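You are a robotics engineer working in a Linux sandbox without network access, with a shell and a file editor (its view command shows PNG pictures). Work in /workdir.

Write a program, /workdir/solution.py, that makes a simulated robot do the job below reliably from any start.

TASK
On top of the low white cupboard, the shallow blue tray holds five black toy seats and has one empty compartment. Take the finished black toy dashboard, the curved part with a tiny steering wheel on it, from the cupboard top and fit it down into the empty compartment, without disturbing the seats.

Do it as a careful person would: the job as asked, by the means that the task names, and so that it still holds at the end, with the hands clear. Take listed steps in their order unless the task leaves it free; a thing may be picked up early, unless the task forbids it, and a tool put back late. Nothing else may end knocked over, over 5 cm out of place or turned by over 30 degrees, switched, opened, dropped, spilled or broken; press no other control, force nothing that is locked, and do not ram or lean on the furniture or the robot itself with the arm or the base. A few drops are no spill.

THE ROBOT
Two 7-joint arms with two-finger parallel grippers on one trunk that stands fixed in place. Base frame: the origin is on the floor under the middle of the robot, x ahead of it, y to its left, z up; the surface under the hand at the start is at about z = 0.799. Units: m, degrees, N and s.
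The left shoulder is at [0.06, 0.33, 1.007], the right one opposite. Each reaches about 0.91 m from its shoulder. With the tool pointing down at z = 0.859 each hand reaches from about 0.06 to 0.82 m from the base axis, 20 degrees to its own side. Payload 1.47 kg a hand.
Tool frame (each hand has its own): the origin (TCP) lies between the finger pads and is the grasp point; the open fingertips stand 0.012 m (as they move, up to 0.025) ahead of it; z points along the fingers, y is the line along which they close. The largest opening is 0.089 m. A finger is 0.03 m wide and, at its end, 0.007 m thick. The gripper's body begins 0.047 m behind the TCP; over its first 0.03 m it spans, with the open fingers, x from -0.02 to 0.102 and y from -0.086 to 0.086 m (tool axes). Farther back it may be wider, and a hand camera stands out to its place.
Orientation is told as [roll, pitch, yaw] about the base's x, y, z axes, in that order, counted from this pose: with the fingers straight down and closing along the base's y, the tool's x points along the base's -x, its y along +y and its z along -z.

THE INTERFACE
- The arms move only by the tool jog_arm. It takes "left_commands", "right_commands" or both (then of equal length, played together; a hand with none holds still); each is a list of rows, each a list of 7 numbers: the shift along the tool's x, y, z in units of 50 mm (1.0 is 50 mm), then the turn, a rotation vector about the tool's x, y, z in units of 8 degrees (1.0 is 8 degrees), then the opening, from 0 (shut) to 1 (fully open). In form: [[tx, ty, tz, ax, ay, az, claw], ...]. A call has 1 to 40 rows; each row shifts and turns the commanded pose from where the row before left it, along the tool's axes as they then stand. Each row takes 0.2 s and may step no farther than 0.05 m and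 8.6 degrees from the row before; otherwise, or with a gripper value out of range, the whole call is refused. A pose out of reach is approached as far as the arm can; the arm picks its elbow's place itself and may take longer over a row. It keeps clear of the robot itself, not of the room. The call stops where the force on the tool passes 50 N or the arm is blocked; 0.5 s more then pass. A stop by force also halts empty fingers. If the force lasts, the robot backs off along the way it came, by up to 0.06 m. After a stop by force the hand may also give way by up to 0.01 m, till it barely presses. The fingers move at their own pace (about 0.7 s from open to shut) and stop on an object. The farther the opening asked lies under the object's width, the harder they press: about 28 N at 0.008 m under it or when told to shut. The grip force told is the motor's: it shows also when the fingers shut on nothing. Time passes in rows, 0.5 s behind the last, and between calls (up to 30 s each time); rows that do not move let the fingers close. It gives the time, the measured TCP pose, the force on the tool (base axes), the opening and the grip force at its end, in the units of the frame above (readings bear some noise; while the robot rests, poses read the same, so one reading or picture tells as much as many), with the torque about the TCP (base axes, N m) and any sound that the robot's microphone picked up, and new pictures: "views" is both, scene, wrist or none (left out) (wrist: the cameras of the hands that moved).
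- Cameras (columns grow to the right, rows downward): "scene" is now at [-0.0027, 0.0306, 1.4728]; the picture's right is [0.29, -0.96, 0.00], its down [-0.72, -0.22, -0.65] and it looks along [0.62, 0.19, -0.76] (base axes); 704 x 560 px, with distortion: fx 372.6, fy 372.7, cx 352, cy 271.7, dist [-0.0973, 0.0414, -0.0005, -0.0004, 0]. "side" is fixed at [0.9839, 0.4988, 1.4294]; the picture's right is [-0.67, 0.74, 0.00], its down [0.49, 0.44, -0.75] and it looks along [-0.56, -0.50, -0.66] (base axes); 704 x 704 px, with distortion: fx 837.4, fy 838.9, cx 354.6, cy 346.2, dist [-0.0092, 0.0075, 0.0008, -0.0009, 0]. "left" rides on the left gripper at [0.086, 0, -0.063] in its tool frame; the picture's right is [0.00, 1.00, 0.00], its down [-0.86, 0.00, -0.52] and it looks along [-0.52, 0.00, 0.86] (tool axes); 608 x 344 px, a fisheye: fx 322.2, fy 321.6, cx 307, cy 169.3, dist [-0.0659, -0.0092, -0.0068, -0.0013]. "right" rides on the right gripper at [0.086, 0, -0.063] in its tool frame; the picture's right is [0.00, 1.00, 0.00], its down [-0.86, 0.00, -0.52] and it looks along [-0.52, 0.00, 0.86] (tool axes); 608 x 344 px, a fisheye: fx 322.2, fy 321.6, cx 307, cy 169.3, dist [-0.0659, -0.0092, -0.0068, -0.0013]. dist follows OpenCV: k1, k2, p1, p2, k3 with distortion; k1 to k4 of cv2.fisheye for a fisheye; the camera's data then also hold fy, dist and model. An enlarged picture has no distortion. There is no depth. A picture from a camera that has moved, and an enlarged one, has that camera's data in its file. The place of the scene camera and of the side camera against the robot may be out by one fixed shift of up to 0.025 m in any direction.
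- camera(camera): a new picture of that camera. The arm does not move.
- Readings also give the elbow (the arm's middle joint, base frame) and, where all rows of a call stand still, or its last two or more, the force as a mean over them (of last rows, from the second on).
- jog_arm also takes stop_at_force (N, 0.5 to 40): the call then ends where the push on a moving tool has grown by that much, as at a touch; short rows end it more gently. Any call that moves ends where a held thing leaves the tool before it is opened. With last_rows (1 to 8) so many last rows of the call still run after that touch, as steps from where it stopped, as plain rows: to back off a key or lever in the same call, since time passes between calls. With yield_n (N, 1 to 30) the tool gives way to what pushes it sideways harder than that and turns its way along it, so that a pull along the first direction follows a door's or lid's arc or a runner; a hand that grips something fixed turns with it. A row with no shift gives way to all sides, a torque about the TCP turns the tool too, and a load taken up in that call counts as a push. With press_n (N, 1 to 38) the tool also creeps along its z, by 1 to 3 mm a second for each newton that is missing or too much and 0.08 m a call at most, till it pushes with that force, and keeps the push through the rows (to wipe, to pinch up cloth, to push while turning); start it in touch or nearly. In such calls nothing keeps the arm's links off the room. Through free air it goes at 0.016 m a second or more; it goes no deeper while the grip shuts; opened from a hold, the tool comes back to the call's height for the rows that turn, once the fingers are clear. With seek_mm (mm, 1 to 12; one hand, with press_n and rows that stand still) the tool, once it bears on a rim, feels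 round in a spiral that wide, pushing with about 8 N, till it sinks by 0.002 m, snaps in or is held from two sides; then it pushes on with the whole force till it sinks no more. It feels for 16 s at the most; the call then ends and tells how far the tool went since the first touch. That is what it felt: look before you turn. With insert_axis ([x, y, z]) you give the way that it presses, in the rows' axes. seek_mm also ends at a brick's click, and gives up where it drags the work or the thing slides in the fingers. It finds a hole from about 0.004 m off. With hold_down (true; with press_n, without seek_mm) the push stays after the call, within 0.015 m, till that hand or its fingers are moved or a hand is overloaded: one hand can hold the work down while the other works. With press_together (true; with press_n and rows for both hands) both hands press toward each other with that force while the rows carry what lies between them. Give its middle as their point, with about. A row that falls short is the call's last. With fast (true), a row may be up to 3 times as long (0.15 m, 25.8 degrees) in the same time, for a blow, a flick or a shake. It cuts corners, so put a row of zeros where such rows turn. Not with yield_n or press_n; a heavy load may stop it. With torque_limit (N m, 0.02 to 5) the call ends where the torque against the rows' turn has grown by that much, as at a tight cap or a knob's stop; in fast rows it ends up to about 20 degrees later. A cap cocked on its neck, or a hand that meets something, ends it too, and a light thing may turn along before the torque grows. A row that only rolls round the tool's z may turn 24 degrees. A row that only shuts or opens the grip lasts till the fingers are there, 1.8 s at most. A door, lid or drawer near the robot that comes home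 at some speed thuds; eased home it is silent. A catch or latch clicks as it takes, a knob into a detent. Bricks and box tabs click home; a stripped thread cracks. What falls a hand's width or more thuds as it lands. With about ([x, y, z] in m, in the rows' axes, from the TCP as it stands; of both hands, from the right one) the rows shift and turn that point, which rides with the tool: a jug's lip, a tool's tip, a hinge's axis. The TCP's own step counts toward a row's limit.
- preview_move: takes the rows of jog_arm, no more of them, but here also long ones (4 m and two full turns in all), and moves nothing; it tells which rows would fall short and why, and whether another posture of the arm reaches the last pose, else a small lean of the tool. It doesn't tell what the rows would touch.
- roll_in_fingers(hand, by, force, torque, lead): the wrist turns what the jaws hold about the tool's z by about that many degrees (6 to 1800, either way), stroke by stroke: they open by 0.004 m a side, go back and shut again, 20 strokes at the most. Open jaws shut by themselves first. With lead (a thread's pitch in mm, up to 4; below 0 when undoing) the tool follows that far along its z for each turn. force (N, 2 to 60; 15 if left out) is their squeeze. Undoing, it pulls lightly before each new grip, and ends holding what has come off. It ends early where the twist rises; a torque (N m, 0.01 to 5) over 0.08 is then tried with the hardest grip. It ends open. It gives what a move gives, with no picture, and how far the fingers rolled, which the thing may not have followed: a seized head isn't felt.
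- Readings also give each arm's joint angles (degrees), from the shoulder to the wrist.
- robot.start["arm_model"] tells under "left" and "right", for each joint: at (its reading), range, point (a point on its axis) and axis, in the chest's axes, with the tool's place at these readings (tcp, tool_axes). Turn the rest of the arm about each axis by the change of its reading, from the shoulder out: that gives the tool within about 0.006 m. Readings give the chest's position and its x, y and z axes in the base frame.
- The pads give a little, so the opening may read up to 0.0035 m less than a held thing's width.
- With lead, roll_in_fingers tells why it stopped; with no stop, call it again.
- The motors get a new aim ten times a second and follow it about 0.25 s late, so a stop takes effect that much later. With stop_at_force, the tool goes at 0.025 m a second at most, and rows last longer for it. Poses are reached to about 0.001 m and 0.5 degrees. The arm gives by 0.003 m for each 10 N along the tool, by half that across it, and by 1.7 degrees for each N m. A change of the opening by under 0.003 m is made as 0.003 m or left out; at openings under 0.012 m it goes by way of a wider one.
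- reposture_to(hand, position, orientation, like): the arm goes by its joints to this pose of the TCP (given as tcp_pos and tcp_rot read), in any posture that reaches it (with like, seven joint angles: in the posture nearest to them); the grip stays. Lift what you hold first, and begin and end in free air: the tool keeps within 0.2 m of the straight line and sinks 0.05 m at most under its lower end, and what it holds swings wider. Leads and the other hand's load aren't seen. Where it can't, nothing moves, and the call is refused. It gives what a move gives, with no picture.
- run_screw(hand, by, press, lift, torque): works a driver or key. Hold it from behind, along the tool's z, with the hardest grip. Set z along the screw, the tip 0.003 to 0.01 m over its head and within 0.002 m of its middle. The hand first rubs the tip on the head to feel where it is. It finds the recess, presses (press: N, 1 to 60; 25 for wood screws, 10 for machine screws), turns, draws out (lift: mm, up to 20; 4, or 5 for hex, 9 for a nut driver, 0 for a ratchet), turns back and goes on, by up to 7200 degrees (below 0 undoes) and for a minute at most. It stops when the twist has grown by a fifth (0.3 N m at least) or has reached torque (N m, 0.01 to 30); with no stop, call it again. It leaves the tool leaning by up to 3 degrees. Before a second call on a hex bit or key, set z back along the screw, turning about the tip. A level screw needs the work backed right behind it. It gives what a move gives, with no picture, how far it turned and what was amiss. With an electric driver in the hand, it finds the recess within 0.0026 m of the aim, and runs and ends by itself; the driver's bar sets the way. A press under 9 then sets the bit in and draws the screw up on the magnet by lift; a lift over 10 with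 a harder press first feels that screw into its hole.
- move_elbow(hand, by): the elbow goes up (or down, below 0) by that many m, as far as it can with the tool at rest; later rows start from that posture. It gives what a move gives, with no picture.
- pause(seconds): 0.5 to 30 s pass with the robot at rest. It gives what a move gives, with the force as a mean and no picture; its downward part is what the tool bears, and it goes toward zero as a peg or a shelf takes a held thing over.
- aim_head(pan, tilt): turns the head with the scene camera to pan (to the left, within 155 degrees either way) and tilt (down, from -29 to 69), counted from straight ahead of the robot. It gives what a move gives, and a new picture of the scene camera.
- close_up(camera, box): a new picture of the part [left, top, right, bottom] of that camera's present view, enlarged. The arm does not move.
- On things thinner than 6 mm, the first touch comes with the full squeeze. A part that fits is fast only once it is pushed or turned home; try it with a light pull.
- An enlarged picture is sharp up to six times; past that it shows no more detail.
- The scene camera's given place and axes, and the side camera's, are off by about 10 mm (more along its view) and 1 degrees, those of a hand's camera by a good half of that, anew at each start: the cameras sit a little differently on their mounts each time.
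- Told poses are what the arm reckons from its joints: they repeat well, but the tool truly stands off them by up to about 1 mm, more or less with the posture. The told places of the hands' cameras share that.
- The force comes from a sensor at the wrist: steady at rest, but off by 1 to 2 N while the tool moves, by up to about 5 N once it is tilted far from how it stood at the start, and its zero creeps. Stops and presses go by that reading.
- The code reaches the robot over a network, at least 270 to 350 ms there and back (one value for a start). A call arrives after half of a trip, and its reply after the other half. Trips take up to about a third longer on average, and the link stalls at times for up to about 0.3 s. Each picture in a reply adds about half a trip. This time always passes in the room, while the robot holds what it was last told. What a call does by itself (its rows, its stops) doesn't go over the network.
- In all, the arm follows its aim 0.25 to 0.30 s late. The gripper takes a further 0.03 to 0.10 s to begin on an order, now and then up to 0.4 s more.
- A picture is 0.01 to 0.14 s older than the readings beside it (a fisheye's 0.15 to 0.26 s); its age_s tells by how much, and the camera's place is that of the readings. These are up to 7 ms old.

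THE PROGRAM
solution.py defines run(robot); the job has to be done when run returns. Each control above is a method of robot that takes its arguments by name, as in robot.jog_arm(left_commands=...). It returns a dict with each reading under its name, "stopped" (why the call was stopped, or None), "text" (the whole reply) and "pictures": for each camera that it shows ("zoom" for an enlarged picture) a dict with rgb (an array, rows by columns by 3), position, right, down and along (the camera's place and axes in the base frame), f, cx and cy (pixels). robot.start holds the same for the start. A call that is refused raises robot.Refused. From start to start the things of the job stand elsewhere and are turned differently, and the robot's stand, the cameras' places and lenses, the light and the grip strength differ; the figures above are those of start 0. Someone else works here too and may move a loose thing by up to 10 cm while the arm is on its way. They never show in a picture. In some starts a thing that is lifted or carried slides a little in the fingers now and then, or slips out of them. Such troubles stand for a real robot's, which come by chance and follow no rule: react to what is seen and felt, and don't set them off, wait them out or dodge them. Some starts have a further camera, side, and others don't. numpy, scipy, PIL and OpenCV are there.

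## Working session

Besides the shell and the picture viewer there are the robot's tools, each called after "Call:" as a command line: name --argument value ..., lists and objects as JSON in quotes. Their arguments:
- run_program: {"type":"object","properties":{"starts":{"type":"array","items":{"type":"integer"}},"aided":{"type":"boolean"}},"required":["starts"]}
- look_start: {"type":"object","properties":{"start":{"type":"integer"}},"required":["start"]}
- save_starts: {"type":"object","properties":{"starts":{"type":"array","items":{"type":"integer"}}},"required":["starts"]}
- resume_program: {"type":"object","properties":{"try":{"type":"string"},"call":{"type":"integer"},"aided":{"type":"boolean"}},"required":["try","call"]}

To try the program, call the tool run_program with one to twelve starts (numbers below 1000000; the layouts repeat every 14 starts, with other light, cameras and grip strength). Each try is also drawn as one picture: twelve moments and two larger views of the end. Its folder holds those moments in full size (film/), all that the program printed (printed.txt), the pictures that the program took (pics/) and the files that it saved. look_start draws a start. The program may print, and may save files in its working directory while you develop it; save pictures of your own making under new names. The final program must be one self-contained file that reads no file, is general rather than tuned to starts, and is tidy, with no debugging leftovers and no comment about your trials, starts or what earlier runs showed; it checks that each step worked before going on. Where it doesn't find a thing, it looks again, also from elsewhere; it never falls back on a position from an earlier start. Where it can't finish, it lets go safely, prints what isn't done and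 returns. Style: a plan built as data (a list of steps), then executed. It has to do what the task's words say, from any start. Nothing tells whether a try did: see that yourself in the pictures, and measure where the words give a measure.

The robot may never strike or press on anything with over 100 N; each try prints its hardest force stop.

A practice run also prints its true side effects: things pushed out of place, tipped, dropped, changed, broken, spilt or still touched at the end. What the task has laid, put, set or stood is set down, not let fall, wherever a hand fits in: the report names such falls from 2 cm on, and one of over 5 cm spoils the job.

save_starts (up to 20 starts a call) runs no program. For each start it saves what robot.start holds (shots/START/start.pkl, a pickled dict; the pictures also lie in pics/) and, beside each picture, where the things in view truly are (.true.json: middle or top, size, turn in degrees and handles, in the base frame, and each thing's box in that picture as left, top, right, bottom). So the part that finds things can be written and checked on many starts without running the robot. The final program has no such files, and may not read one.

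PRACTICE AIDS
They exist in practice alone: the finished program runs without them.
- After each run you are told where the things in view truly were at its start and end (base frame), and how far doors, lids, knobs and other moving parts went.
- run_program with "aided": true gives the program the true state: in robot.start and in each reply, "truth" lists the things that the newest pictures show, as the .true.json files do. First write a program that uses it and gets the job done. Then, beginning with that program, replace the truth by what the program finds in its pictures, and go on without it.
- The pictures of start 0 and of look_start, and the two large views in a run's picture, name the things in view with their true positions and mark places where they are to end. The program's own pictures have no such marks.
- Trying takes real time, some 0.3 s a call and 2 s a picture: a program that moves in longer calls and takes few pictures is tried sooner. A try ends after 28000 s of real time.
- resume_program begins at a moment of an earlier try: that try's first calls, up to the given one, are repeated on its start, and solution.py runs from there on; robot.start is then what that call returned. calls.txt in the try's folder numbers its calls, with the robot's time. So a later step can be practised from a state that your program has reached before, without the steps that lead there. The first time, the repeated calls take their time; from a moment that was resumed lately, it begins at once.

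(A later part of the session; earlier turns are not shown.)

```bash
cd /workdir; cat src/b_vision.py
```

```text
# ------------------------------------------------------------------------------------- pictures

class View:
    """A picture with its camera. Flat coordinates are those of an ideal camera of focal length 1.

    The mount corrects the camera's told pose. For the hand camera, the tool's pose and the opening
    tell where the fingers block the view.
    """

    def __init__(self, picture, mount=np.eye(4), tool=None, opening=0.0):
        self.picture, self.tool, self.opening = picture, tool, opening
        self.rgb = picture["rgb"].astype(np.float32)
        self.light = cv2.GaussianBlur((self.rgb[..., 0] / 255) ** 1.6, (0, 0), 0.8)
        self.told = told_pose(picture)
        self.set_mount(mount)

    def set_mount(self, mount, with_pads=True):
        self.pose, self.blocked = self.told @ mount, []
        if self.tool is not None:
            fingers = link_shape(self.opening) + (pad_shape(self.opening) if with_pads else [])
            self.blocked = [ConvexHull(self.flatten(moved(self.tool, piece))) for piece in fingers]

    def flatten(self, points):
        return flatten(moved(inverse(self.pose), points))

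    def pixels(self, flat):
        picture = self.picture
        radius = np.linalg.norm(flat, axis=-1, keepdims=True) + 1e-9
        if picture.get("model") == "fisheye":
            angle = np.arctan(radius)
            flat = flat * angle / radius * np.polyval([*picture["dist"][::-1], 1], angle ** 2)
        elif picture.get("dist") is not None:
            flat = flat * np.polyval([picture["dist"][1], picture["dist"][0], 1], radius ** 2)
        return flat * (picture["f"], picture.get("fy", picture["f"])) + (picture["cx"], picture["cy"])

    def sample(self, image, flat):
        """An image's values at a 2-D array of flat points; NaN outside the picture."""
        return cv2.remap(image, self.pixels(flat).astype(np.float32), None, cv2.INTER_LINEAR, borderValue=[np.nan] * 4)

    def top_down(self, points):
        """The colours at a 2-D array of points in the room; NaN where they are not in view."""
        flat = self.flatten(points)
        colours = self.sample(self.rgb, flat)
        colours[covered(self.blocked, flat, 0.02) | (np.linalg.norm(flat, axis=-1) > 1.4)] = np.nan
        return colours


def told_pose(picture):
    axes = np.stack([picture["right"], picture["down"], picture["along"]], axis=1)
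    return frame(picture["position"], Rotation.from_matrix(axes).as_matrix())


def flatten(points):
    return points[..., :2] / np.maximum(points[..., 2:], 0.005)


def covered(hulls, points, margin=0.0):
    inside = np.zeros(points.shape[:-1], bool)
    for hull in hulls:
        inside |= (points @ hull.equations[:, :-1].T + hull.equations[:, -1]).max(axis=-1) < margin
    return inside


def grid(centre, half_x, half_y, spacing):
    """A level grid of points round a centre; rows run along x and columns along y."""
    x, y = np.meshgrid(np.arange(-half_x, half_x, spacing), np.arange(-half_y, half_y, spacing), indexing="ij")
    return np.stack([x, y, 0 * x], axis=-1) + centre


def balanced(colours):
    """Colours relative to the white of the cupboard top, which is the brightest large area."""
    seen = colours[np.isfinite(colours[..., 0])]
    if len(seen) == 0:
        return colours
    light = seen.min(axis=1)
    return colours / np.median(seen[light >= np.percentile(light, 75)], axis=0)


def saturation(colours):
    return 1 - colours.min(axis=-1) / (colours.max(axis=-1) + 1e-6)


def darkness(colours):
    return np.clip((0.75 - colours[..., 0]) / 0.35, 0, 1)


def search(evidence, points, shape, border):
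    """Where a shape, with a clear border round it, best covers a map of evidence.

    Gives the best (score, pose) for each yaw, the best first; a score of 1 is a perfect match.
    """
    spacing = points[1, 0, 0] - points[0, 0, 0]
    half = int((np.linalg.norm(np.vstack(shape), axis=1).max() + border) / spacing) + 1
    found = []
    for yaw in range(0, 360, 6):
        blank = np.ones((2 * half + 1, 2 * half + 1), np.uint8)
        for piece in shape:
            corners = moved(turn("z", yaw), piece)[:, 1::-1] / spacing + half
            cv2.fillConvexPoly(blank, cv2.convexHull(np.round(corners * 16).astype(np.int32)), 0, shift=4)
        distance = distance_transform_edt(blank) * spacing
        inside, ring = distance == 0, (distance > 0) & (distance <= border)
        scores = cv2.filter2D(evidence.astype(np.float32), -1, inside / inside.sum() - ring / ring.sum())
        best = np.unravel_index(scores.argmax(), scores.shape)
        found.append((scores[best], shift(*points[best][:2]) @ turn("z", yaw)))
    return sorted(found, key=lambda match: -match[0])


def outline(in_camera, shape, blocked):
    """Points of a shape that lie on its unhidden outline, and the outward directions in the picture."""
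    hulls = [ConvexHull(flatten(moved(in_camera, piece))) for piece in shape]
    corners = np.vstack(shape)
    spacing = np.ptp(corners, axis=0).max() / 60 / moved(in_camera, corners)[:, 2].mean()
    points, normals = [], []
    for piece, hull in zip(shape, hulls):
        for (i, j), line in zip(hull.simplices, hull.equations):
            count = min(round(np.linalg.norm(hull.points[i] - hull.points[j]) / spacing), 100)
            points += [piece[i] + (piece[j] - piece[i]) * (k + 0.5) / count for k in range(count)]
            normals += [line[:2]] * count
    points, normals = np.reshape(points, (-1, 3)), np.reshape(normals, (-1, 2))
    flat = flatten(moved(in_camera, points))
    shown = ~covered(hulls, flat + normals * spacing / 3) & ~covered(blocked, flat, 0.015)
    return points[shown], normals[shown]


def match_edges(view, in_camera, shape, reach):
    """For each outline point, the strongest step from dark to light within reach across the outline."""
    points, normals = outline(in_camera, shape, view.blocked)
    if len(points) == 0:
        return points, normals, normals, np.zeros(0)
    placed = moved(in_camera, points)
    offsets = np.linspace(-1, 1, 41) * reach / np.maximum(placed[:, 2:], 0.005)
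    flat = flatten(placed)[:, None] + normals[:, None] * offsets[..., None]
    profiles = view.sample(view.light, flat)
    seen = np.isfinite(profiles).all(axis=1)
    profiles, flat = profiles[seen], flat[seen]
    best = gaussian_filter1d(profiles, 1.5, axis=1, order=1, mode="nearest").argmax(axis=1)
    rows = np.arange(len(best))
    inner, outer = profiles[rows, np.maximum(best - 8, 0)], profiles[rows, np.minimum(best + 8, 40)]
    return points[seen], normals[seen], flat[rows, best], (outer - inner) / (outer + inner + 0.02)


def fit_outlines(sights, spread, reaches):
    """Fit unknowns so that the outlines of shapes meet the edges in pictures.

    A sight is (view, shape, in_camera), where in_camera(unknowns) is the shape's pose in that camera.
    The spread tells how far from zero each unknown may be expected. Edges are sought within each
    reach (mm) in turn. Gives the unknowns and the share of the outlines that is borne out.
    """
    unknowns, prior = np.zeros(len(spread)), 1 / np.square(spread)

    def misses(values):
        errors = []
        for (_, _, in_camera), (points, normals, edges, _) in zip(sights, matches):
            placed = moved(in_camera(values), points)
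            errors.append(((flatten(placed) - edges) * normals).sum(axis=1) * placed[:, 2] / MM)
        return np.concatenate(errors)

    for reach in reaches:
        matches = [match_edges(view, in_camera(unknowns), shape, reach * MM) for view, shape, in_camera in sights]
        trust = np.clip(np.concatenate([match[3] for match in matches]) / 0.15 - 0.5, 0, 1)
        if trust.sum() < 20:
            return unknowns, 0.0
        for _ in range(3):
            errors = misses(unknowns)
            slopes = np.stack([misses(unknowns + step) - errors for step in np.eye(len(spread)) * 0.01], axis=1) / 0.01
            weights = trust / (1 + (errors / (0.25 * reach)) ** 2)
            unknowns = unknowns - np.linalg.solve(slopes.T * weights @ slopes + np.diag(prior),
                                                  slopes.T * weights @ errors + prior * unknowns)
    return unknowns, np.mean(trust * (np.abs(misses(unknowns)) < 0.4 * reaches[-1]))


def fit_pose(views, shape, guess, spread, reaches):
    """Refine a shape's pose; spread is in mm and degrees along and about its own axes."""
    sights = [(view, shape, lambda step, start=inverse(view.pose) @ guess: start @ nudge(step)) for view in views]
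    step, support = fit_outlines(sights, spread, reaches)
    return guess @ nudge(step), support


def best_fit(fits):
    return max(fits, key=lambda fit: fit[1])


def edge_field(view):
    """At each pixel the direction of the edge there, with its angle doubled so that its sense does not matter."""
    smooth = cv2.GaussianBlur(view.rgb, (0, 0), 1.5)
    across, down = cv2.Sobel(smooth, -1, 1, 0), cv2.Sobel(smooth, -1, 0, 1)
    energy = (across ** 2 + down ** 2).sum(axis=-1, keepdims=True)
    return np.dstack([(across ** 2 - down ** 2).sum(axis=-1), (2 * across * down).sum(axis=-1)]) / (energy + 3 * np.median(energy) + 1)


def fit_faint(views, guess, spread):
    """The dashboard's pose and support before the shaded tray, where its edges are faint and of either sense.

    Poses are drawn at random, ever closer round the best so far, and scored by the edges under their outlines.
    """
    random, fields, best = np.random.default_rng(0), [edge_field(view) for view in views], np.zeros((1, 6))
    for blur, size in ((4.5, 1), (4.5, 1), (3, 0.6), (3, 0.4), (1.5, 0.3), (1.5, 0.2), (0.5, 0.1), (0.5, 0.06)):
        steps = np.vstack([best, random.choice(best, 1500) + random.normal(size=(1500, 6)) * spread * size])
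        turns, support = Rotation.from_rotvec(steps[:, 3:], degrees=True).as_matrix(), 0
        for view, field in zip(views, fields):
            in_camera = inverse(view.pose) @ guess
            points, normals = outline(in_camera @ nudge(best[0]), DASHBOARD, view.blocked)
            flat = flatten(moved(in_camera, points @ turns.transpose(0, 2, 1) + steps[:, None, :3] * MM))
            seen = np.nan_to_num(view.sample(cv2.GaussianBlur(field, (0, 0), blur), flat))
            wanted = np.c_[normals[:, 0] ** 2 - normals[:, 1] ** 2, 2 * normals[:, 0] * normals[:, 1]]
            support = support + (seen * wanted).sum(axis=-1).mean(axis=-1) / len(views)
        order = np.argsort(0.01 * np.square(steps / spread).mean(axis=1) - support)
        best = steps[order[:30]]
    return guess @ nudge(best[0]), support[order[0]]


def find_tray(view):
    """The tray's rough pose from one picture: a blue oblong of its size on white ground. None if there is none."""
    spacing, found = 0.003, []
    points = grid((*WORK_MIDDLE, NOMINAL_TOP + RIM / 2), *WORK_HALF_SIZE, spacing)
    colours = balanced(view.top_down(points))
    blue = colours[..., 2] - colours[..., :2].mean(axis=-1) > 0.17 * colours[..., 2] + 0.01
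    blue = binary_opening(binary_fill_holes(binary_closing(blue)), iterations=2)
    for contour in cv2.findContours(blue.astype(np.uint8), cv2.RETR_EXTERNAL, cv2.CHAIN_APPROX_SIMPLE)[0]:
        corners = cv2.boxPoints(cv2.minAreaRect(contour))
        width, length = sorted(np.diff(corners[:3, ::-1], axis=0) * spacing, key=np.linalg.norm)
        if 0.16 < np.linalg.norm(length) < 0.23 and 0.065 < np.linalg.norm(width) < 0.14:
            oblong = cv2.fillConvexPoly(np.zeros(blue.shape, np.uint8), corners.astype(np.int32), 1) > 0
            ground = colours[binary_dilation(oblong, iterations=5) & ~oblong].min(axis=-1) > 0.6
            pose = shift(*points[oblong].mean(axis=0)[:2], NOMINAL_TOP) @ turn("z", np.degrees(np.arctan2(length[1], length[0])))
            found.append((blue[oblong].mean() * ground.mean(), pose))
    score, pose = max(found, key=lambda match: match[0], default=(0, None))
    return pose if score > 0.6 else None


def calibrate(views, tray):
    """How the hand camera truly sits on its mount, and the tray's pose, from several views of the tray.

    The tray alone brings the camera close; the finger pads then tie it to the hand.
    """
    def camera(unknowns, view):
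        return inverse(view.told @ mount @ nudge(unknowns))

    def tray_pose(unknowns):
        return tray @ nudge([*unknowns[6:9], 0, 0, unknowns[9]])

    on_tray = [(view, TRAY, lambda u, view=view: camera(u, view) @ tray_pose(u)) for view in views]
    on_pads = [(view, pad_shape(view.opening), lambda u, view=view: camera(u, view) @ view.tool) for view in views]
    mount = np.eye(4)
    for sights, reaches in ((on_tray, [30, 20, 12, 8, 5]), (on_tray + on_pads, [5, 4, 3, 3])):
        for view in views:
            view.set_mount(mount, with_pads=sights is on_tray)
        unknowns, support = fit_outlines(sights, [6, 6, 6, 1, 1, 1, 20, 20, 0.5, 5], reaches)
        mount, tray = mount @ nudge(unknowns), tray_pose(unknowns)
    for view in views:
        view.set_mount(mount)
    return mount, tray, support


def blueness(views, points):
    colours = np.nan_to_num([view.top_down(points) for view in views])
    return colours[..., 2] - colours[..., 0]


def find_empty_cell(view, tray):
    """The compartment whose middle looks clearly the bluest, as no seat hides its floor; or None."""
    blue = [blueness([view], moved(tray @ cell, grid((0, 0, 0.008), 0.016, 0.008, MM))).mean() for cell in CELLS]
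    return CELLS[np.argmax(blue)] if max(blue) > 1.3 * sorted(blue)[-2] else None


def find_on_tray(views, cell, guesses):
    """The dashboard's pose in or by a compartment, or None. It must show its outline, and hide the tray's blue."""
    tray_blue = np.percentile(blueness(views, moved(cell, grid((0, 0, RIM - FLOOR), *CELL_HALF_SIZE + 0.003, MM))), 85)
    core = 0.7 * skin(DASHBOARD[:1], 0.004) + 0.3 * DASHBOARD[0].mean(axis=0)
    fits = [fit_faint(views, guess, [4, 5, 3, 12, 8, 8]) for guess in guesses]
    scores = [support - 0.3 * blueness(views, moved(part, core[None])).mean() / max(tray_blue, 1) for part, support in fits]
    return fits[np.argmax(scores)][0] if max(scores) > 0.3 else None


def find_dashboard(view, room, centre, half_size):
    """The pose of the dashboard where it lies on the cupboard top near a centre, and its support."""
    points = grid((centre[0], centre[1], room.top + 0.007), half_size, half_size, half_size / 100)
    evidence = np.nan_to_num(darkness(balanced(view.top_down(points)))) * room.is_open(points)
    matches = search(evidence, points, DASHBOARD, 0.007)
    if matches[0][0] < 0.3:
        return None, 0.0
    best = shift(z=room.top) @ matches[0][1]
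    guesses = [best @ turn("z", yaw) @ lie.pose for yaw in (0, 180) for lie in (UPRIGHT, UPTURNED)]
    return best_fit(fit_lying([view], guess, [6, 4, 2.5, 1.5]) for guess in guesses)


def fit_lying(views, guess, reaches):
    """Refine the pose of the dashboard where it lies on a level surface."""
    lie = lie_of(guess).pose
    level, support = fit_pose(views, [moved(lie, piece) for piece in DASHBOARD], guess @ inverse(lie),
                              [10, 10, 0.001, 0.001, 0.001, 15], reaches)
    return level @ lie, support


class Room:
    """What stands on the cupboard top: wherever no view shows the bare top, something stands.

    The tray and the yellow dish are low; anything else counts as tall.
    """

    STEP = 0.002
    LOW, TALL, OVERHANG = 0.021, 0.13, 0.005

    def __init__(self, views, tray, cell, part=None):
        """The dashboard, if its pose is given, is left out."""
        self.top, self.tray, self.cell = tray[2, 3], tray, cell
        self.points = grid((*WORK_MIDDLE, self.top), *WORK_HALF_SIZE, self.STEP)
        white = bare = yellow = np.zeros(self.points.shape[:2], bool)
        for view in views:
            colours = cv2.GaussianBlur(balanced(view.top_down(self.points)), (3, 3), 0.6)
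            light, tint = colours.min(axis=-1), saturation(colours)
            white = white | (light > 0.75) & (tint < 0.08)
            bare = bare | (light > 0.6) & (tint < 0.2)
            yellow = yellow | (colours[..., 2] < 0.6 * colours[..., 0]) & (colours[..., 1] > 0.25)
        _, labels, stats, _ = cv2.connectedComponentsWithStats(binary_opening(white, iterations=6).astype(np.uint8))
        largest = labels == 1 + stats[1:, cv2.CC_STAT_AREA].argmax()
        corners = cv2.boxPoints(cv2.minAreaRect(cv2.findNonZero(largest.astype(np.uint8))))
        surface = cv2.fillConvexPoly(np.zeros(largest.shape, np.uint8), corners.astype(np.int32), 1) > 0
        taken = binary_opening(binary_erosion(surface, iterations=8) & ~bare, iterations=2)
        dish = binary_dilation(binary_opening(yellow & taken, iterations=4), iterations=8)
        taken &= self.off_tray(self.points) > 0.012
        if part is not None:
            taken &= ~covered([ConvexHull(moved(part, DASHBOARD_CORNERS)[:, :2])], self.points[..., :2], 0.012)
        self.to_edge, self.to_low = self.distances(~surface), self.distances(taken)
        self.to_tall = self.distances(binary_opening(taken & ~dish, np.ones((6, 6)))) - self.OVERHANG

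    def distances(self, mask):
        if not mask.any():
            return np.ones(mask.shape)
        return (distance_transform_edt(~mask) - distance_transform_edt(mask) + mask - 0.5) * self.STEP

    def at(self, layer, points):
        index = (points[..., :2] - self.points[0, 0, :2]) / self.STEP
        return map_coordinates(layer, np.moveaxis(index, -1, 0), order=1, mode="nearest")

    def off_tray(self, points):
        return outside(self.tray, TRAY_HALF_SIZE, points)

    def is_open(self, points):
        return (self.at(self.to_edge, points) > 0) & (self.off_tray(points) > 0)

    def bare_around(self, points):
        """How far the bare top extends round the spots under some points."""
        return np.min([self.at(self.to_edge, points), self.at(self.to_low, points), self.off_tray(points)])

    def tray_clearance(self, points):
        """The least distance from some points to the tray, in which only the empty compartment is hollow."""
        in_cell = -outside(self.tray @ self.cell, CELL_HALF_SIZE, points)
        return np.max([self.off_tray(points), in_cell, points[..., 2] - self.tray[2, 3] - RIM], axis=0).min()

    def clearance(self, points):
        """The least distance from some points to the other things that stand about."""
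        layers = (self.to_low, self.LOW), (self.to_tall, self.TALL)
        return min(np.maximum(self.at(layer, points), points[..., 2] - self.top - height).min() for layer, height in layers)
```

```bash
cd /workdir; cat src/c_hand.py src/d_planner.py
```

```text
# ---------------------------------------------------------------------------------------- robot

class Setback(Exception):
    """A step did not work."""


FULL_OPENING = 0.089
CLEAR_HEIGHT, ALOFT_HEIGHT = 0.17, 0.28  # above the cupboard top: for straight moves, and for swings
TOOL_AT_ZERO = np.diag([-1.0, 1.0, -1.0, 1.0])
CAMERA_IN_TOOL = shift(0.086, 0, -0.063) @ turn("xyz", [-31.1, 0, 90])


def tool_pose(reading, side):
    return shift(*reading[f"{side}_tcp_pos"]) @ turn("xyz", reading[f"{side}_tcp_rot"]) @ TOOL_AT_ZERO


def chest_pose(reading):
    return frame(reading["chest position"], np.transpose(reading["chest axes"]))


def pose_arguments(pose):
    angles = Rotation.from_matrix((pose @ TOOL_AT_ZERO)[:3, :3]).as_euler("xyz", degrees=True)
    return {"position": pose[:3, 3].tolist(), "orientation": angles.tolist()}


class Hand:
    """The left hand and its camera."""

    POSTURES = ([-55, 40, 65, 110, -40, 50, 0], [0, 0, 0, 110, 0, 55, 0])  # elbow out, elbow up

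    def __init__(self, robot):
        self.robot, self.asked_opening = robot, FULL_OPENING
        self.mount = np.eye(4)      # corrects the camera's told pose
        self.offset = np.zeros(3)   # from the hand's told place to its place as the pictures tell it
        self.take(robot.start)
        joints = moved(chest_pose(robot.start), robot.start["arm_model"]["left"]["point"])
        self.shoulder, elbow, wrist = joints[[0, 3, 5]]
        self.arm_length = np.linalg.norm(elbow - self.shoulder) + np.linalg.norm(wrist - elbow)
        self.wrist_in_tool = moved(inverse(self.pose), wrist)

    def spare_reach(self, tool):
        """How much farther than to this pose the arm could stretch."""
        shoulder, wrist = moved(inverse(tool), self.shoulder), self.wrist_in_tool
        return self.arm_length - np.hypot(np.hypot(*shoulder[:2]) - np.hypot(*wrist[:2]), shoulder[2] - wrist[2])

    def bearing(self, point):
        """The direction from the shoulder to a point."""
        return np.degrees(np.arctan2(point[1] - self.shoulder[1], point[0] - self.shoulder[0]))

    def rows(self, path, step, swing):
        poses = [self.pose]
        for goal in path:
            poses += between(poses[-1], goal, step, swing)
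        steps = [inverse(a) @ b for a, b in zip(poses, poses[1:] + poses[-1:])]
        return [[*(s[:3, 3] / 0.05).tolist(), *(rotation_vector(s) / 8).tolist(), self.asked_opening / FULL_OPENING] for s in steps]

    def can_follow(self, path):
        return "every row is in reach" in self.robot.preview_move(left_commands=self.rows(path, 0.3, 45))["text"]

    def jog(self, path, step=0.04, swing=8.0, touch=None):
        """Go through some poses in straight lines; with touch, stop at that many newtons."""
        rows = self.rows(path, step, swing)
        guard = {"stop_at_force": touch} if touch else {}
        for first in range(0, len(rows), 40):
            self.take(self.robot.jog_arm(left_commands=rows[first:first + 40], **guard))

    def move(self, *path, **manner):
        self.jog(path, **manner)
        if not near(self.pose, path[-1], 0.004, 2):
            raise Setback("the hand fell short of its goal")

    def rise_to(self, height):
        if self.pose[2, 3] < height - MM:
            self.jog([shift(z=height - self.pose[2, 3]) @ self.pose])

    def aloft(self, pose):
        """The pose lifted high above all things and drawn in to within easy reach."""
        out = (pose[:3, 3] - self.shoulder)[:2]
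        return shift(*unit(out) * min(0.6 - np.linalg.norm(out), 0), NOMINAL_TOP + ALOFT_HEIGHT - pose[2, 3]) @ pose

    def reposture(self, pose, like=POSTURES[0]):
        """Take a fresh posture above a pose. The tool may swing wide and sink meanwhile, so it is lifted first."""
        self.rise_to(NOMINAL_TOP + CLEAR_HEIGHT)
        self.jog([self.aloft(self.pose)])
        self.take(self.robot.reposture_to(hand="left", like=list(like), **pose_arguments(self.aloft(pose))))

    def line_up(self, path):
        """Hover over the start of a path, in a posture from which the arm can go the whole way."""
        hover = shift(z=CLEAR_HEIGHT - 0.02) @ path[0]
        for like in self.POSTURES:
            self.reposture(hover, like)
            if self.can_follow([hover, *path]):
                self.move(hover)
                return
        raise Setback("the arm cannot go the whole way")

    def set_opening(self, opening):
        self.asked_opening = min(opening, FULL_OPENING)
        self.take(self.robot.jog_arm(left_commands=[[0, 0, 0, 0, 0, 0, self.asked_opening / FULL_OPENING]] * 3))

    def take(self, reply):
        self.pose = shift(*self.offset) @ tool_pose(reply, "left")
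        self.opening, self.squeeze = reply["left_gripper_width"], reply["left_gripper_force"]
        if reply["stopped"]:
            raise Setback(f"the arm stopped: {reply['stopped']}")

    def aim(self, target, distance, tilt=0.0, roll=0.0):
        """Point the camera roughly at a target, tilted away from the shoulder, changing posture if need be."""
        camera = shift(*target) @ turn("ZY", [self.bearing(target), 180 - tilt]) @ turn("z", roll - 90) @ shift(z=-distance)
        goal = camera @ inverse(CAMERA_IN_TOOL)
        self.rise_to(NOMINAL_TOP + CLEAR_HEIGHT)
        self.jog([goal])
        if not near(self.pose, goal, 0.03, 12):
            self.reposture(goal)
            self.jog([goal])

    def look(self):
        return self.view(self.robot.camera(camera="left"), "left")

    def zoom(self, part, margin):
        """An enlarged picture of the dashboard at this pose and of a margin round it."""
        view = View(self.robot.start["pictures"]["left"])
        in_camera = inverse(self.pose @ CAMERA_IN_TOOL @ self.mount) @ part
        middle = view.pixels(flatten(moved(in_camera, DASHBOARD_CORNERS.mean(axis=0))))
        size = np.array(view.rgb.shape[1::-1])
        half = np.minimum(max(view.picture["f"] * (0.03 + margin) / in_camera[2, 3], 50), size / 2)
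        middle = np.clip(middle, half, size - half)
        corners = np.r_[middle - half, middle + half].round().astype(int).tolist()
        return self.view(self.robot.close_up(camera="left", box=corners), "zoom")

    def view(self, reply, name):
        """A picture also gives the freshest reading of the hand's pose."""
        pose = told_pose(reply["pictures"][name]) @ inverse(CAMERA_IN_TOOL)
        self.pose, self.offset = pose, self.offset + (pose - self.pose)[:3, 3]
        return View(reply["pictures"][name], self.mount, self.pose, self.opening)


# ------------------------------------------------------------------------------------- planning

PICK_OPENING, RELEASE_GAIN = 0.072, 0.006
BITE = 0.006        # how far the pads reach down past the spots where they hold the dashboard
RIM_GAP = 0.001     # from the pads to the tray's rim as they let go
CARRY_LIFT = 0.026
HAND_AT_PICK, HAND_AT_PLACE = skin(hand_shape(PICK_OPENING)), skin(hand_shape(UPRIGHT.width + RELEASE_GAIN))
HAND_SHUT = np.vstack([skin(hand_shape(0)), skin(pad_shape(0), MM)])


def leaning(heading, pitch, opening):
    """The tool with the fingers leaning toward a heading, the camera above them and their lowest corners at the origin."""
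    return turn("ZYX", [heading, -pitch, 180]) @ shift(0.015, 0, -fingertip(opening))


def grip_pose(lie, heading, pitch):
    """The tool in the dashboard's frame, with one corner of each pad beside an end."""
    corner = shift(-BITE / np.tan(np.radians(2 * pitch)), 0, -BITE)
    return inverse(lie.pose) @ shift(*lie.contact) @ turn("z", heading) @ corner @ leaning(0, pitch, lie.width)


def pose_merit(hand, tool, clearance):
    """How well a tool pose keeps clear of things and within reach; minus infinity if it does not."""
    reach = hand.spare_reach(tool)
    twist = (np.degrees(np.arctan2(tool[1, 2], tool[0, 2])) - hand.bearing(tool[:3, 3]) + 180) % 360 - 180
    if clearance < 0 or reach < 0.01 or abs(twist) > 115:
        return -np.inf
    return 0.6 * min(clearance / MM, 12) + 0.1 * min(reach / MM, 50) - 0.03 * max(abs(twist) - 70, 0)


def best_of(options):
    """Of some (merit, choice) pairs the best; the choice is None if none will do."""
    return max([(-np.inf, None), *options], key=lambda option: option[0])


def best_placing(room, hand, lie, held):
    """The merit and the tool pose for letting go into the empty compartment of a dashboard held so.

    The dashboard has the most play when it lies a little askew, so several yaws are weighed.
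    """
    options, pads = [], np.vstack(pad_shape(lie.width))
    for flip, yaw in itertools.product((0, 180), range(-22, 23, 2)):
        part = turn("z", flip + yaw) @ lie.pose
        middle, half_size = footprint(part)
        play = (CELL_HALF_SIZE - half_size).min()
        tool = room.tray @ room.cell @ shift(*-middle) @ part @ inverse(held)
        fall = room.tray[2, 3] + RIM + RIM_GAP - moved(tool, pads)[:, 2].min()
        tool = shift(z=fall) @ tool
        if play > MM and fall < 0.017:
            options.append((pose_merit(hand, tool, room.clearance(moved(tool, HAND_AT_PLACE))) + 4 * play / MM, tool))
    return best_of(options)


def best_grip(room, hand, part):
    """The grip that best suits both the dashboard's place and the compartment, or None."""
    options, lie = [], lie_of(part)
    for side, skew, pitch in itertools.product((90, -90), lie.skews, (35, 42, 49, 55)):
        grip = grip_pose(lie, side + skew, pitch)
        points = moved(part @ grip, HAND_AT_PICK)
        merit = pose_merit(hand, part @ grip, min(room.clearance(points), room.tray_clearance(points) - MM))
        merit += best_placing(room, hand, lie, inverse(grip))[0]
        options.append((merit - 0.2 * abs(skew) - 0.03 * abs(pitch - 42), grip))
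    return best_of(options)[1]


def staging_pose(room, placing, held):
    """A pose short of the compartment, at carrying height, with the held dashboard over the bare top."""
    tool = shift(z=room.top + CARRY_LIFT - lowest(placing @ held)) @ placing
    poses = [shift(*-unit(tool[:2, 2]) * distance) @ tool for distance in np.arange(0.04, 0.15, 0.005)]
    return max(poses, key=lambda pose: min(room.bare_around(moved(pose @ held, DASHBOARD_CORNERS)), 0.02))


def carry_route(room, start, goal, held):
    """Poses from start to goal that keep the hand clear and the dashboard over the bare top."""
    def margin(poses):
        return min(min(room.clearance(moved(pose, HAND_AT_PLACE)) - 0.004,
                       room.bare_around(moved(pose @ held, DASHBOARD_CORNERS))) for pose in poses)

    spin = rotation_vector(inverse(start) @ goal)
    middle = shift(*(goal - start)[:3, 3] / 2) @ start
    detours = sorted(itertools.product(np.arange(-2, 3) * 0.05, repeat=2), key=np.linalg.norm)
    wanted, routes = min(0.004, margin([start, goal]) - MM), []
    for detour, share in itertools.product(detours, (0.5, 0, 1)):
        via = shift(*detour) @ middle @ nudge([0, 0, 0, *spin * share])
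        routes.append((margin(between(start, via) + between(via, goal)), [via, goal]))
        if routes[-1][0] >= wanted:
            break
    return best_of(routes)[1]


def ways_clear(room, part):
    """Level shifts of the dashboard, those that leave it the most room first."""
    ways = [turn("z", yaw)[:2, 0] * 0.03 for yaw in range(0, 360, 30)]
    return sorted(ways, key=lambda way: -room.bare_around(moved(shift(*way) @ part, DASHBOARD_CORNERS)))[:5]


def push_stroke(room, hand, part, way):
    """The first and the last tool pose for pushing the dashboard some way with the shut fingers, or None.

    The fingers skim the rim, or go lower where there is room, to get a better hold on the dashboard.
    """
    points, along = moved(part, skin(DASHBOARD, 2 * MM)), unit([*way, 0])
    pads, advances, options = [ConvexHull(np.vstack(pad_shape(0)))], np.arange(-0.06, 0.02, MM), []
    heights, offsets = (0.006, 0.011, RIM + 1.5 * MM), (0, -0.012, 0.012, -0.022, 0.022)
    for height, offset, heading in itertools.product(heights, offsets, range(-45, 46, 15)):
        spot = footprint(part)[0] + (-along[1] * offset, along[0] * offset)
        tool = shift(*spot, room.top + height) @ leaning(hand.bearing(spot) + heading, 50, 0)
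        touched = covered(pads, moved(inverse(tool), points - advances[:, None, None] * along))
        meet = touched.any(axis=1).argmax()
        hold = points[touched[:meet + 4].any(axis=0), 2].max(initial=0) - room.top - height
        stroke = [shift(*along * (advances[meet] + distance)) @ tool for distance in (-0.004, np.linalg.norm(way))]
        swept = np.vstack([moved(pose, HAND_SHUT) for pose in stroke])
        if hold > 0 and room.tray_clearance(swept) > MM / 2:
            merit = min(pose_merit(hand, pose, room.clearance(swept)) for pose in stroke)
            options.append((merit + 2 * min(hold / MM, 4) - 0.15 * abs(offset) / MM - 0.02 * abs(heading), stroke))
    return best_of(options)[1]
```

```bash
cd /workdir; cat src/e_job.py; cat dev/hook.py dev/x_drop.py dev/t_one.py dev/brief.sh dev/lib.py; ls runs | tail -40
```

```text
# -------------------------------------------------------------------------------------- the job

class Job:
    """The steps of the job and what they have found out. A step raises Setback if it did not work."""

    HEAD_AIMS = ((0, 43), (25, 43), (-25, 43), (0, 58), (0, 30))                            # pan, tilt
    TRAY_VIEWS = ((0.30, 20, 0), (0.34, 35, 70), (0.34, 35, -70))                           # distance, tilt, roll
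    TOP_VIEWS = ((-0.24, -0.03), (-0.17, 0.13), (-0.18, -0.18), (-0.1, 0.26), (0.0, 0.14))  # spots, from the tray
    CELL_VIEWS = ((0.28, 0), (0.33, 40))                                                    # distance, tilt

    def __init__(self, robot):
        self.robot, self.hand = robot, Hand(robot)
        self.tray = self.room = None
        self.part = self.seated = None     # the dashboard as last seen; as it is to lie, in the tray's frame
        self.lie = self.held = None        # how it lay when taken; its pose in the tool's frame while held
        self.grip = self.placing = None    # the tool in the dashboard's frame; the tool as it lets go
        self.views, self.way_back, self.surveys = [], [], 0

    def clear_the_view(self):
        """Raise the right forearm about its elbow, which stays where it is, and draw the left hand aside."""
        start = self.robot.start
        arm, bend = start["arm_model"]["right"], np.array([0, 0, 0, -40, 0, 0, 0])
        elbow, swing = chest_pose(start) @ shift(*arm["point"][3]), np.multiply(arm["axis"][3], bend[3])
        raised = elbow @ nudge([0, 0, 0, *swing]) @ inverse(elbow) @ tool_pose(start, "right")
        self.hand.take(self.robot.reposture_to(hand="right", like=(arm["at"] + bend).tolist(), **pose_arguments(raised)))
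        self.hand.reposture(shift(0.45, 0.33) @ leaning(0, 20, FULL_OPENING))

    def spot_the_tray(self):
        for pan, tilt in self.HEAD_AIMS:
            self.tray = find_tray(View(self.robot.aim_head(pan=pan, tilt=tilt)["pictures"]["scene"]))
            if self.tray is not None:
                return
        raise Setback("no blue tray is in sight")

    def survey(self):
        """Calibrate the hand camera on the tray, find the empty compartment and map the cupboard top.

        Each further survey looks at one more spot.
        """
        hand, views = self.hand, []
        self.surveys += 1
        hand.set_opening(FULL_OPENING)
        for distance, tilt, roll in self.TRAY_VIEWS:
            hand.aim(self.tray[:3, 3], distance, tilt, roll)
            views.append(hand.look())
            seen = find_tray(views[-1])
            self.tray = self.tray if seen is None else seen
        for spot in self.TOP_VIEWS[:1 + self.surveys]:
            hand.aim(self.tray[:3, 3] + (*spot, 0), 0.36)
            views.append(hand.look())
        hand.mount, self.tray, support = calibrate(views, self.tray)
        if support < 0.6:
            raise Setback("the tray's outline does not fit the pictures")
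        cell = find_empty_cell(views[0], self.tray)
        if cell is None:
            raise Setback("no compartment stands out as empty")
        self.room, self.views, self.part = Room(views, self.tray, cell), views, None

    def locate_the_dashboard(self):
        """Find it in the survey's pictures unless its place is roughly known, then measure it from above."""
        hand = self.hand
        if self.part is None:
            self.part, support = best_fit(find_dashboard(view, self.room, WORK_MIDDLE, 0.4) for view in self.views)
            if support < 0.35:
                raise Setback("the dashboard is not in sight")
        for _ in range(3):
            expected = self.part[:3, 3]
            hand.aim(expected, 0.28)
            view = hand.look()
            self.part, support = find_dashboard(view, self.room, expected, 0.17)
            if support < 0.35:
                break
            if np.linalg.norm(self.part[:2, 3] - expected[:2]) < 0.04:
                self.part, support = find_dashboard(hand.zoom(self.part, 0.03), self.room, self.part[:3, 3], 0.06)
                if support < 0.7:
                    break
                self.room = Room(self.views + [view], self.tray, self.room.cell, self.part)
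                return
        raise Setback("the dashboard is not where it was seen")

    def reach_for_it(self):
        """Choose a grip that suits the whole way to the compartment, and hover over it."""
        hand, room = self.hand, self.room
        self.lie, self.grip = lie_of(self.part), best_grip(room, hand, self.part)
        if self.grip is None:
            self.push_it(ways_clear(room, self.part))
            raise Setback("it lay too close to other things, and has been pushed clear")
        pick, held = self.part @ self.grip, inverse(self.grip)
        lifted, placing = shift(z=CARRY_LIFT) @ pick, best_placing(room, hand, self.lie, held)[1]
        hand.set_opening(PICK_OPENING)
        hand.line_up([pick, lifted, *carry_route(room, lifted, staging_pose(room, placing, held), held), placing])

    def take_it(self):
        """Come down in stages, measuring the dashboard anew at each, then close on its ends and lift it.

        The fingers close only a little past its width, so that they cannot fling it should it slip.
        """
        hand = self.hand
        for height in (0.06, 0.02, 0.0):
            hand.move(shift(z=height) @ self.part @ self.grip, touch=5 if height < 0.05 else None)
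            part, support = fit_lying([hand.zoom(self.part, 0.015)], self.part, [5, 3, 2, 1.5])
            if support < 0.6 or not near(part, self.part, 0.008 if height else 0.003, 6):
                raise Setback("the dashboard has been moved")
            self.part = part
        self.held, self.way_back = inverse(hand.pose) @ self.part, []
        for pinch in (0.004, 0.0072):
            hand.set_opening(self.lie.width - pinch)
            if hand.squeeze > 10:
                break
        self.check_the_grip()
        hand.move(shift(z=CARRY_LIFT) @ hand.pose, step=0.01)
        self.measure_in_hand()

    def carry_it(self):
        """Carry it low over the bare top to a spot short of the tray, and see how it sits in the fingers."""
        self.plan_the_placing()
        start = self.hand.pose
        route = carry_route(self.room, start, staging_pose(self.room, self.placing, self.held), self.held)
        self.hand.move(*route, step=0.02, swing=6)
        self.way_back = [*route[::-1], start]
        self.measure_in_hand()

    def measure_the_tray(self):
        tray, support = fit_pose([self.hand.look()], TRAY, self.tray, [10, 10, 0.3, 0.001, 0.001, 3], [10, 5, 2, 2])
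        if support < 0.5 or not near(tray, self.tray, 0.015, 6):
            raise Setback("the tray is not where it was seen")
        self.tray = self.room.tray = tray

    def fit_it_in(self):
        """Lower it into the mouth of the compartment, and let go once it is seen to be in line with it."""
        hand, hover = self.hand, shift(z=0.006)
        self.plan_the_placing()
        hand.move(at_height_of(hand.pose, self.placing), hover @ self.placing, touch=5)
        self.measure_the_tray()
        for _ in range(6):
            steady = self.watch_in_hand()
            self.plan_the_placing()
            if steady and near(hand.pose, self.placing, 0.001, 1):
                hand.set_opening(hand.opening + RELEASE_GAIN)
                self.part, self.held = hand.pose @ self.held, None
                hand.move(shift(z=0.04) @ hand.pose, step=0.015)
                return
            above = hover @ self.placing
            detour = [] if near(hand.pose, self.placing, 0.002, 2) else [at_height_of(above, hand.pose), above]
            hand.move(*detour, self.placing, touch=5)
        raise Setback("the dashboard does not come into line with the compartment")

    def see_it_seated(self):
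        """Check that it lies on the compartment's floor. If it hangs on the rim, ease it in, or else off the tray."""
        room = self.room
        for _ in range(6):
            self.inspect_the_cell()
            cell, lie = self.tray @ room.cell, lie_of(self.part).pose
            corners, way_in = moved(self.part, DASHBOARD_CORNERS), cell[:2, 3] - footprint(self.part)[0]
            if (corners - moved(cell @ lie, DASHBOARD_CORNERS))[:, 2].max() < 0.004:
                if np.linalg.norm(way_in) < 0.008:
                    return
                raise Setback("the dashboard lies beside the tray")
            if room.off_tray(corners[corners[:, 2].argmin()]) > 0:
                self.push_it(ways_clear(room, self.part))
            else:
                downhill = unit((self.part @ inverse(lie))[:2, 2])
                self.push_it([way_in + 0.003 * downhill])
        raise Setback("the dashboard stays caught on the rim")

    def withdraw(self):
        self.hand.rise_to(NOMINAL_TOP + CLEAR_HEIGHT)
        self.hand.jog([self.hand.aloft(self.hand.pose)])

    def check_the_grip(self):
        if abs(self.hand.opening - self.lie.width) > 0.003 or self.hand.squeeze < 5:
            raise Setback("the dashboard is not held by its ends")

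    def measure_in_hand(self):
        """Measure how it sits in the fingers, against the white cupboard top."""
        hand = self.hand
        self.check_the_grip()
        view = hand.zoom(hand.pose @ self.held, 0.008)
        part, support = fit_pose([view], DASHBOARD, hand.pose @ self.held, [4, 4, 1, 6, 3, 8], [5, 3, 2, 1.2, 1.2])
        if support < 0.6:
            raise Setback("the dashboard has shifted in the fingers")
        self.held = inverse(hand.pose) @ part

    def watch_in_hand(self):
        """Over the tray, tell whether it still sits in the fingers as last measured; if not, note how it sits now."""
        hand = self.hand
        self.check_the_grip()
        view = hand.zoom(hand.pose @ self.held, 0.008)
        part, support = fit_faint([view], hand.pose @ self.held, [2, 2, 0.5, 2, 2, 4])
        if support < 0.35:
            raise Setback("the dashboard has shifted in the fingers")
        steady = near(part, hand.pose @ self.held, 0.001, 4)
        if not steady:
            self.held = inverse(hand.pose) @ part
        return steady

    def plan_the_placing(self):
        placing = best_placing(self.room, self.hand, self.lie, self.held)[1]
        if placing is None:
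            raise Setback("the dashboard cannot go in as it is held")
        self.placing = placing
        in_tray = inverse(self.tray) @ placing @ self.held
        self.seated = shift(z=FLOOR - lowest(in_tray)) @ in_tray

    def inspect_the_cell(self):
        """Find the dashboard in the compartment, or tipped on the rim that it crossed on its way there."""
        hand, views, guesses = self.hand, [], [self.part]
        hand.rise_to(NOMINAL_TOP + CLEAR_HEIGHT)
        hand.set_opening(FULL_OPENING)
        for distance, tilt in self.CELL_VIEWS:
            hand.aim((self.tray @ self.seated)[:3, 3], distance, tilt)
            views.append(hand.zoom(self.tray @ self.seated, 0.03))
        self.measure_the_tray()
        tips = (0, 0), (30, 0), (60, 0), (-20, 0), (0, 15), (0, -15)
        for short, tip in itertools.product((0, 0.013, 0.026, 0.039), tips):
            guess = shift(*-unit(self.placing[:2, 2]) * short) @ self.tray @ self.seated @ turn("xy", tip)
            guesses.append(shift(z=self.room.top + FLOOR - lowest(guess)) @ guess)
        part = find_on_tray(views, self.tray @ self.room.cell, guesses)
        if part is None:
            raise Setback("the dashboard is not on the tray")
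        self.part = part

    def push_it(self, ways):
        """Push the dashboard lightly, by the first of some shifts for which the fingers find room."""
        hand = self.hand
        stroke = next(filter(None, (push_stroke(self.room, hand, self.part, way) for way in ways)), None)
        if stroke is None:
            raise Setback("the fingers cannot get at the dashboard")
        hand.set_opening(0)
        hand.line_up(stroke)
        hand.move(shift(z=0.025) @ stroke[0])
        with contextlib.suppress(Setback):
            hand.move(*stroke, touch=3)
        hand.move(between(hand.pose, stroke[0], step=0.005)[0], shift(z=0.04) @ stroke[0])

    def let_go_safely(self):
        """Set down what is still held where it was picked up, open the fingers and lift the hand clear."""
        hand = self.hand
        if self.held is not None:
            with contextlib.suppress(Setback, self.robot.Refused):
                if hand.squeeze > 5 and self.way_back:
                    hand.rise_to(self.way_back[0][2, 3])
                    hand.jog(self.way_back, step=0.02, swing=6)
                if hand.squeeze > 5:
                    gap = lowest(hand.pose @ self.held) - self.room.top - MM
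                    hand.jog([shift(z=-max(gap, 0)) @ hand.pose], touch=5)
            self.part, self.held = hand.pose @ self.held, None
            with contextlib.suppress(Setback, self.robot.Refused):
                hand.set_opening(self.lie.width + RELEASE_GAIN)
        with contextlib.suppress(Setback, self.robot.Refused):
            hand.rise_to(NOMINAL_TOP + CLEAR_HEIGHT)


Step = collections.namedtuple("Step", "name action fallback")  # the fallback names the step to go on from after a setback

PLAN = [
    Step("clear the view", Job.clear_the_view, fallback="clear the view"),
    Step("spot the tray", Job.spot_the_tray, fallback="clear the view"),
    Step("survey the cupboard top", Job.survey, fallback="clear the view"),
    Step("locate the dashboard", Job.locate_the_dashboard, fallback="survey the cupboard top"),
    Step("reach for it", Job.reach_for_it, fallback="survey the cupboard top"),
    Step("take it", Job.take_it, fallback="locate the dashboard"),
    Step("carry it to the tray", Job.carry_it, fallback="locate the dashboard"),
    Step("measure the tray", Job.measure_the_tray, fallback="survey the cupboard top"),
    Step("fit it into the compartment", Job.fit_it_in, fallback="see it seated"),
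    Step("see it seated", Job.see_it_seated, fallback="locate the dashboard"),
    Step("withdraw the hand", Job.withdraw, fallback="withdraw the hand"),
]
MAX_SETBACKS = 10


def run(robot):
    job, names = Job(robot), [step.name for step in PLAN]
    index = setbacks = 0
    while index < len(PLAN):
        step = PLAN[index]
        try:
            step.action(job)
            index += 1
        except (Setback, robot.Refused) as trouble:
            print(f"Could not {step.name}: {trouble}")
            job.let_go_safely()
            setbacks += 1
            if setbacks > MAX_SETBACKS:
                print("Not done:", ", ".join(names[index:]))
                return
            index = names.index(step.fallback)
    print("Done: the dashboard lies in the compartment.")


# ---- development hook (not part of the final program)
import pickle, time, traceback
np.set_printoptions(precision=1, suppress=True, linewidth=220)
LOG = open('log.txt', 'w'); FITS = []; STATE = dict(truth={}, job=None, step='')
def log(*a): print(*a, file=LOG, flush=True)
def fmt(p): return f"{p[:3,3]*1e3} {Rotation.from_matrix(p[:3,:3]).as_euler('xyz',degrees=True)}"
def true_part():
    d = STATE['truth'].get('finished toy dashboard')
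    return None if d is None else (d['centre'], d['yaw'], d['tilt'])
class Spy:
    def __init__(s, r): s.r = r; s.start = r.start; s.Refused = r.Refused; s.note(r.start)
    def note(s, o):
        for t in o.get('truth', []) or []: STATE['truth'][t['name']] = t
    def __getattr__(s, name):
        def call(**kw):
            o = getattr(s.r, name)(**kw); s.note(o)
            if name == 'preview_move': log('  preview', o['text'][:300].replace('\n', ' '))
            elif name in ('jog_arm', 'reposture_to'):
                log(f"  {name[:3]} t={o['clock']} n={len(kw.get('left_commands', []))} {np.array(o['left_tcp_pos'])*1e3} q={np.round(o['left_joint angles']).astype(int)} e={np.round(np.array(o['left_elbow'])*1e3).astype(int)} w={o['left_gripper_width']*1e3:.1f} g={o['left_gripper_force']} F={o['left_force']}", o['stopped'] or '', *[l for l in o['text'].split('\n') if 'sound' in l.lower() or 'heard' in l.lower()])
            return o
        return call
def _pack(v): return (v.picture, inverse(v.told)@v.pose, v.tool, v.opening)
def _note(views, tray, guess, p, s, faint=False):
    log(f"  fit {'tray' if tray else 'faint' if faint else 'part'} s={s:.2f} {fmt(p)} d={fmt(inverse(guess)@p)}", '' if tray else true_part())
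    FITS.append(dict(step=STATE['step'], views=[_pack(v) for v in views], tray=tray, guess=guess, pose=p, support=s, truth=true_part(), traypose=STATE['job'].tray, cell=STATE['job'].room and STATE['job'].room.cell))
_fit_pose, _fit_faint = fit_pose, fit_faint
def fit_pose(views, shape, guess, spread, reaches):
    p, s = _fit_pose(views, shape, guess, spread, reaches)
    if views[0].picture.get('model') != 'fisheye' or shape is TRAY: _note(views, shape is TRAY, guess, p, s)
    return p, s
def fit_faint(views, guess, spread):
    p, s = _fit_faint(views, guess, spread); j = STATE['job']
    if len(views) == 1: _note(views, False, guess, p, s, True); log('    off placing', fmt(inverse(j.placing) @ j.hand.pose), 'in cell', footprint(inverse(j.tray @ j.room.cell) @ p)[0]*1e3, 'depth %.1f' % ((j.tray[2,3]+RIM-lowest(p))*1e3))
    else: STATE.setdefault('all', []).append((p, s, guess))
    return p, s
_find_on_tray = find_on_tray
def find_on_tray(views, cell, guesses):
    STATE['all'] = []; t = time.time(); p = _find_on_tray(views, cell, guesses); A = STATE['all']
    k = [i for i, a in enumerate(A) if a[0] is p]; k = k[0] if k else int(np.argmax([a[1] for a in A]))
    _note(views, False, A[k][2], A[k][0], A[k][1], True); FITS[-1]['guesses'] = guesses
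    log('    found' if p is not None else '    NONE', k, 'cpu %.1f' % (time.time()-t), 'in cell', fmt(inverse(cell) @ A[k][0]))
    return p
_best_grip = best_grip
def best_grip(room, hand, part):
    t = time.time(); g = _best_grip(room, hand, part)
    if g is not None:
        pl = best_placing(room, hand, lie_of(part), inverse(g))[1]
        log(f"  grip head={np.degrees(np.arctan2(g[1,2],g[0,2])):.0f} pitch={np.degrees(np.arccos(-g[2,2])):.0f} pickhead={np.degrees(np.arctan2((part@g)[1,2],(part@g)[0,2])):.0f} clear={room.clearance(moved(part@g,HAND_AT_PICK))*1e3:.1f} reach={hand.spare_reach(part@g)*1e3:.0f} | placehead={np.degrees(np.arctan2(pl[1,2],pl[0,2])):.0f} clear={room.clearance(moved(pl,HAND_AT_PLACE))*1e3:.1f} reach={hand.spare_reach(pl)*1e3:.0f} cpu={time.time()-t:.1f}")
    return g
_push_stroke = push_stroke
def push_stroke(room, hand, part, way):
    t = time.time(); r = _push_stroke(room, hand, part, way); log('  push', way*1e3, r and fmt(r[0]), r and fmt(r[1]), r and (moved(r[0],HAND_SHUT)[:,2].min()-room.top)*1e3, f'cpu={time.time()-t:.1f}'); return r
def wrap(f):
    def g(job):
        STATE['job'] = job; STATE['step'] = f.__name__; log(f.__name__)
        try: getattr(job, f.__name__)()
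        except Setback as e: log('  SETBACK', e); raise
    g.__name__ = f.__name__; g.__doc__ = f.__doc__
    return g
_w = {}
PLAN = [s._replace(action=wrap(s.action)) for s in PLAN]
_run = run
def run(robot):
    try: _run(Spy(robot))
    except Exception: log(traceback.format_exc()); raise
    finally:
        j = STATE['job']
        pickle.dump(dict(fits=FITS, views=[_pack(v) for v in j.views], tray=j.tray, cell=j.room and j.room.cell), open('fits.pkl', 'wb'))
def next_case(name, cases):
    "each try takes the next case of a list"
    import os
    for i in range(1000):
        try: os.close(os.open(f'/workdir/dev/cases/{name}_{i}', os.O_CREAT | os.O_EXCL)); return cases[i % len(cases)]
        except FileExistsError: pass

# ---- experiment: let go off the mark, to see how the part comes to lie
CASES=[(0,3,0),(0,-3,0),(0,5,0),(0,-6,0),(5,0,0),(-5,0,0),(-9,0,4),(-14,0,8),(-19,0,10),(-24,0,10),(-30,0,10),(-37,0,10)]
def _drop(self):
    hand=self.hand
    st=hand.robot.start
    try: case=next_case('drop',CASES)
    except Exception as e: log('nocounter',e); case=CASES[int(abs(sum(st['left_tcp_pos']))*1e4)%len(CASES)]
    log('CASE',case); print('CASE',case)
    self.plan_the_placing()
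    hover=shift(z=.006)
    hand.move(shift(z=hand.pose[2, 3] - self.placing[2, 3]) @ self.placing, hover @ self.placing, touch=5)
    self.measure_the_tray(); self.plan_the_placing()
    fwd=np.r_[self.placing[:2,2],0];fwd/=np.linalg.norm(fwd);side=np.cross([0,0,1],fwd)
    goal=shift(*(fwd*case[0]+side*case[1]+np.array([0,0,case[2]+3]))*MM)@self.placing
    hand.move(hover@goal,goal,touch=5)
    self.part=hand.pose@self.held
    hand.set_opening(hand.opening + RELEASE_GAIN); self.held=None
    hand.move(shift(z=0.06) @ hand.pose, step=0.015)
Job.fit_it_in=_drop
exec(open('dev/pics.py').read())
T=[]
for run in sys.argv[1:]:
    f=[f for f in fits(run) if f['step']=='see_it_seated' and not f['tray']][0]
    for v in f['views']: v=mk(v); T.append(draw(v,f['pose'],gamma=.5))
sheet(T,2 if len(T)==2 else 4,700 if len(T)==2 else 420)
#!/bin/bash
# brief.sh run from-step [lines]
awk "/^$2/{c++} c>=1" /workdir/runs/$1/log.txt | grep -v "preview\|^  rep" | sed -E 's/ q=\[[^]]*\] e=\[[^]]*\]//; s/ +/ /g; s/\[ /[/g' | head -${3:-30} | cut -c1-190
import pickle,time,sys,glob
exec(''.join(open(f).read() for f in sorted(glob.glob('/workdir/src/[a-e]_*.py'))))
np.set_printoptions(precision=2,suppress=True,linewidth=200)
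def mk(v): return View(*v)
def draw(v,pose,shape=DASHBOARD,im=None,col=(0,0,255),gamma=.6):
    if im is None: im=((v.rgb[...,::-1]/255)**gamma*255).astype('uint8').copy()
    if pose is None: return im
    ic=inverse(v.pose)@pose;pts,nr=outline(ic,shape,v.blocked)
    for q in v.pixels(flatten(moved(ic,pts))): cv2.circle(im,tuple(int(round(a)) for a in q),1,col,-1)
    return im
def sheet(tiles,n,sz=450,name='viz/a.png'):
    out=[]
    for t in tiles:
        lab=None
        if isinstance(t,tuple): t,lab=t
        k=sz/max(t.shape[:2]);t=cv2.resize(t,None,fx=k,fy=k,interpolation=cv2.INTER_AREA);o=np.zeros((sz,sz,3),'uint8');o[:t.shape[0],:t.shape[1]]=t[:sz,:sz]
        if lab: cv2.putText(o,lab,(4,16),0,.55,(0,255,255),1)
        out.append(o)
    while len(out)%n: out.append(out[0]*0)
    cv2.imwrite(name,np.vstack([np.hstack(out[i:i+n]) for i in range(0,len(out),n)]))
def fits(run): return pickle.load(open(f'/workdir/runs/{run}/fits.pkl','rb'))['fits']
012_start47
013_start36
013_start37
013_start38
013_start39
013_start40
013_start41
013_start42
013_start43
013_start44
013_start45
013_start46
013_start47
014_start48
014_start49
014_start50
014_start51
014_start52
014_start53
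014_start54
014_start55
014_start56
014_start57
014_start58
014_start59
015_start20
015_start41
015_start44
015_start45
015_start57
015_start59
016_start57
017_start57
018_start57
019_start44
019_start50
019_start52
019_start57
019_start59
019_start60
```

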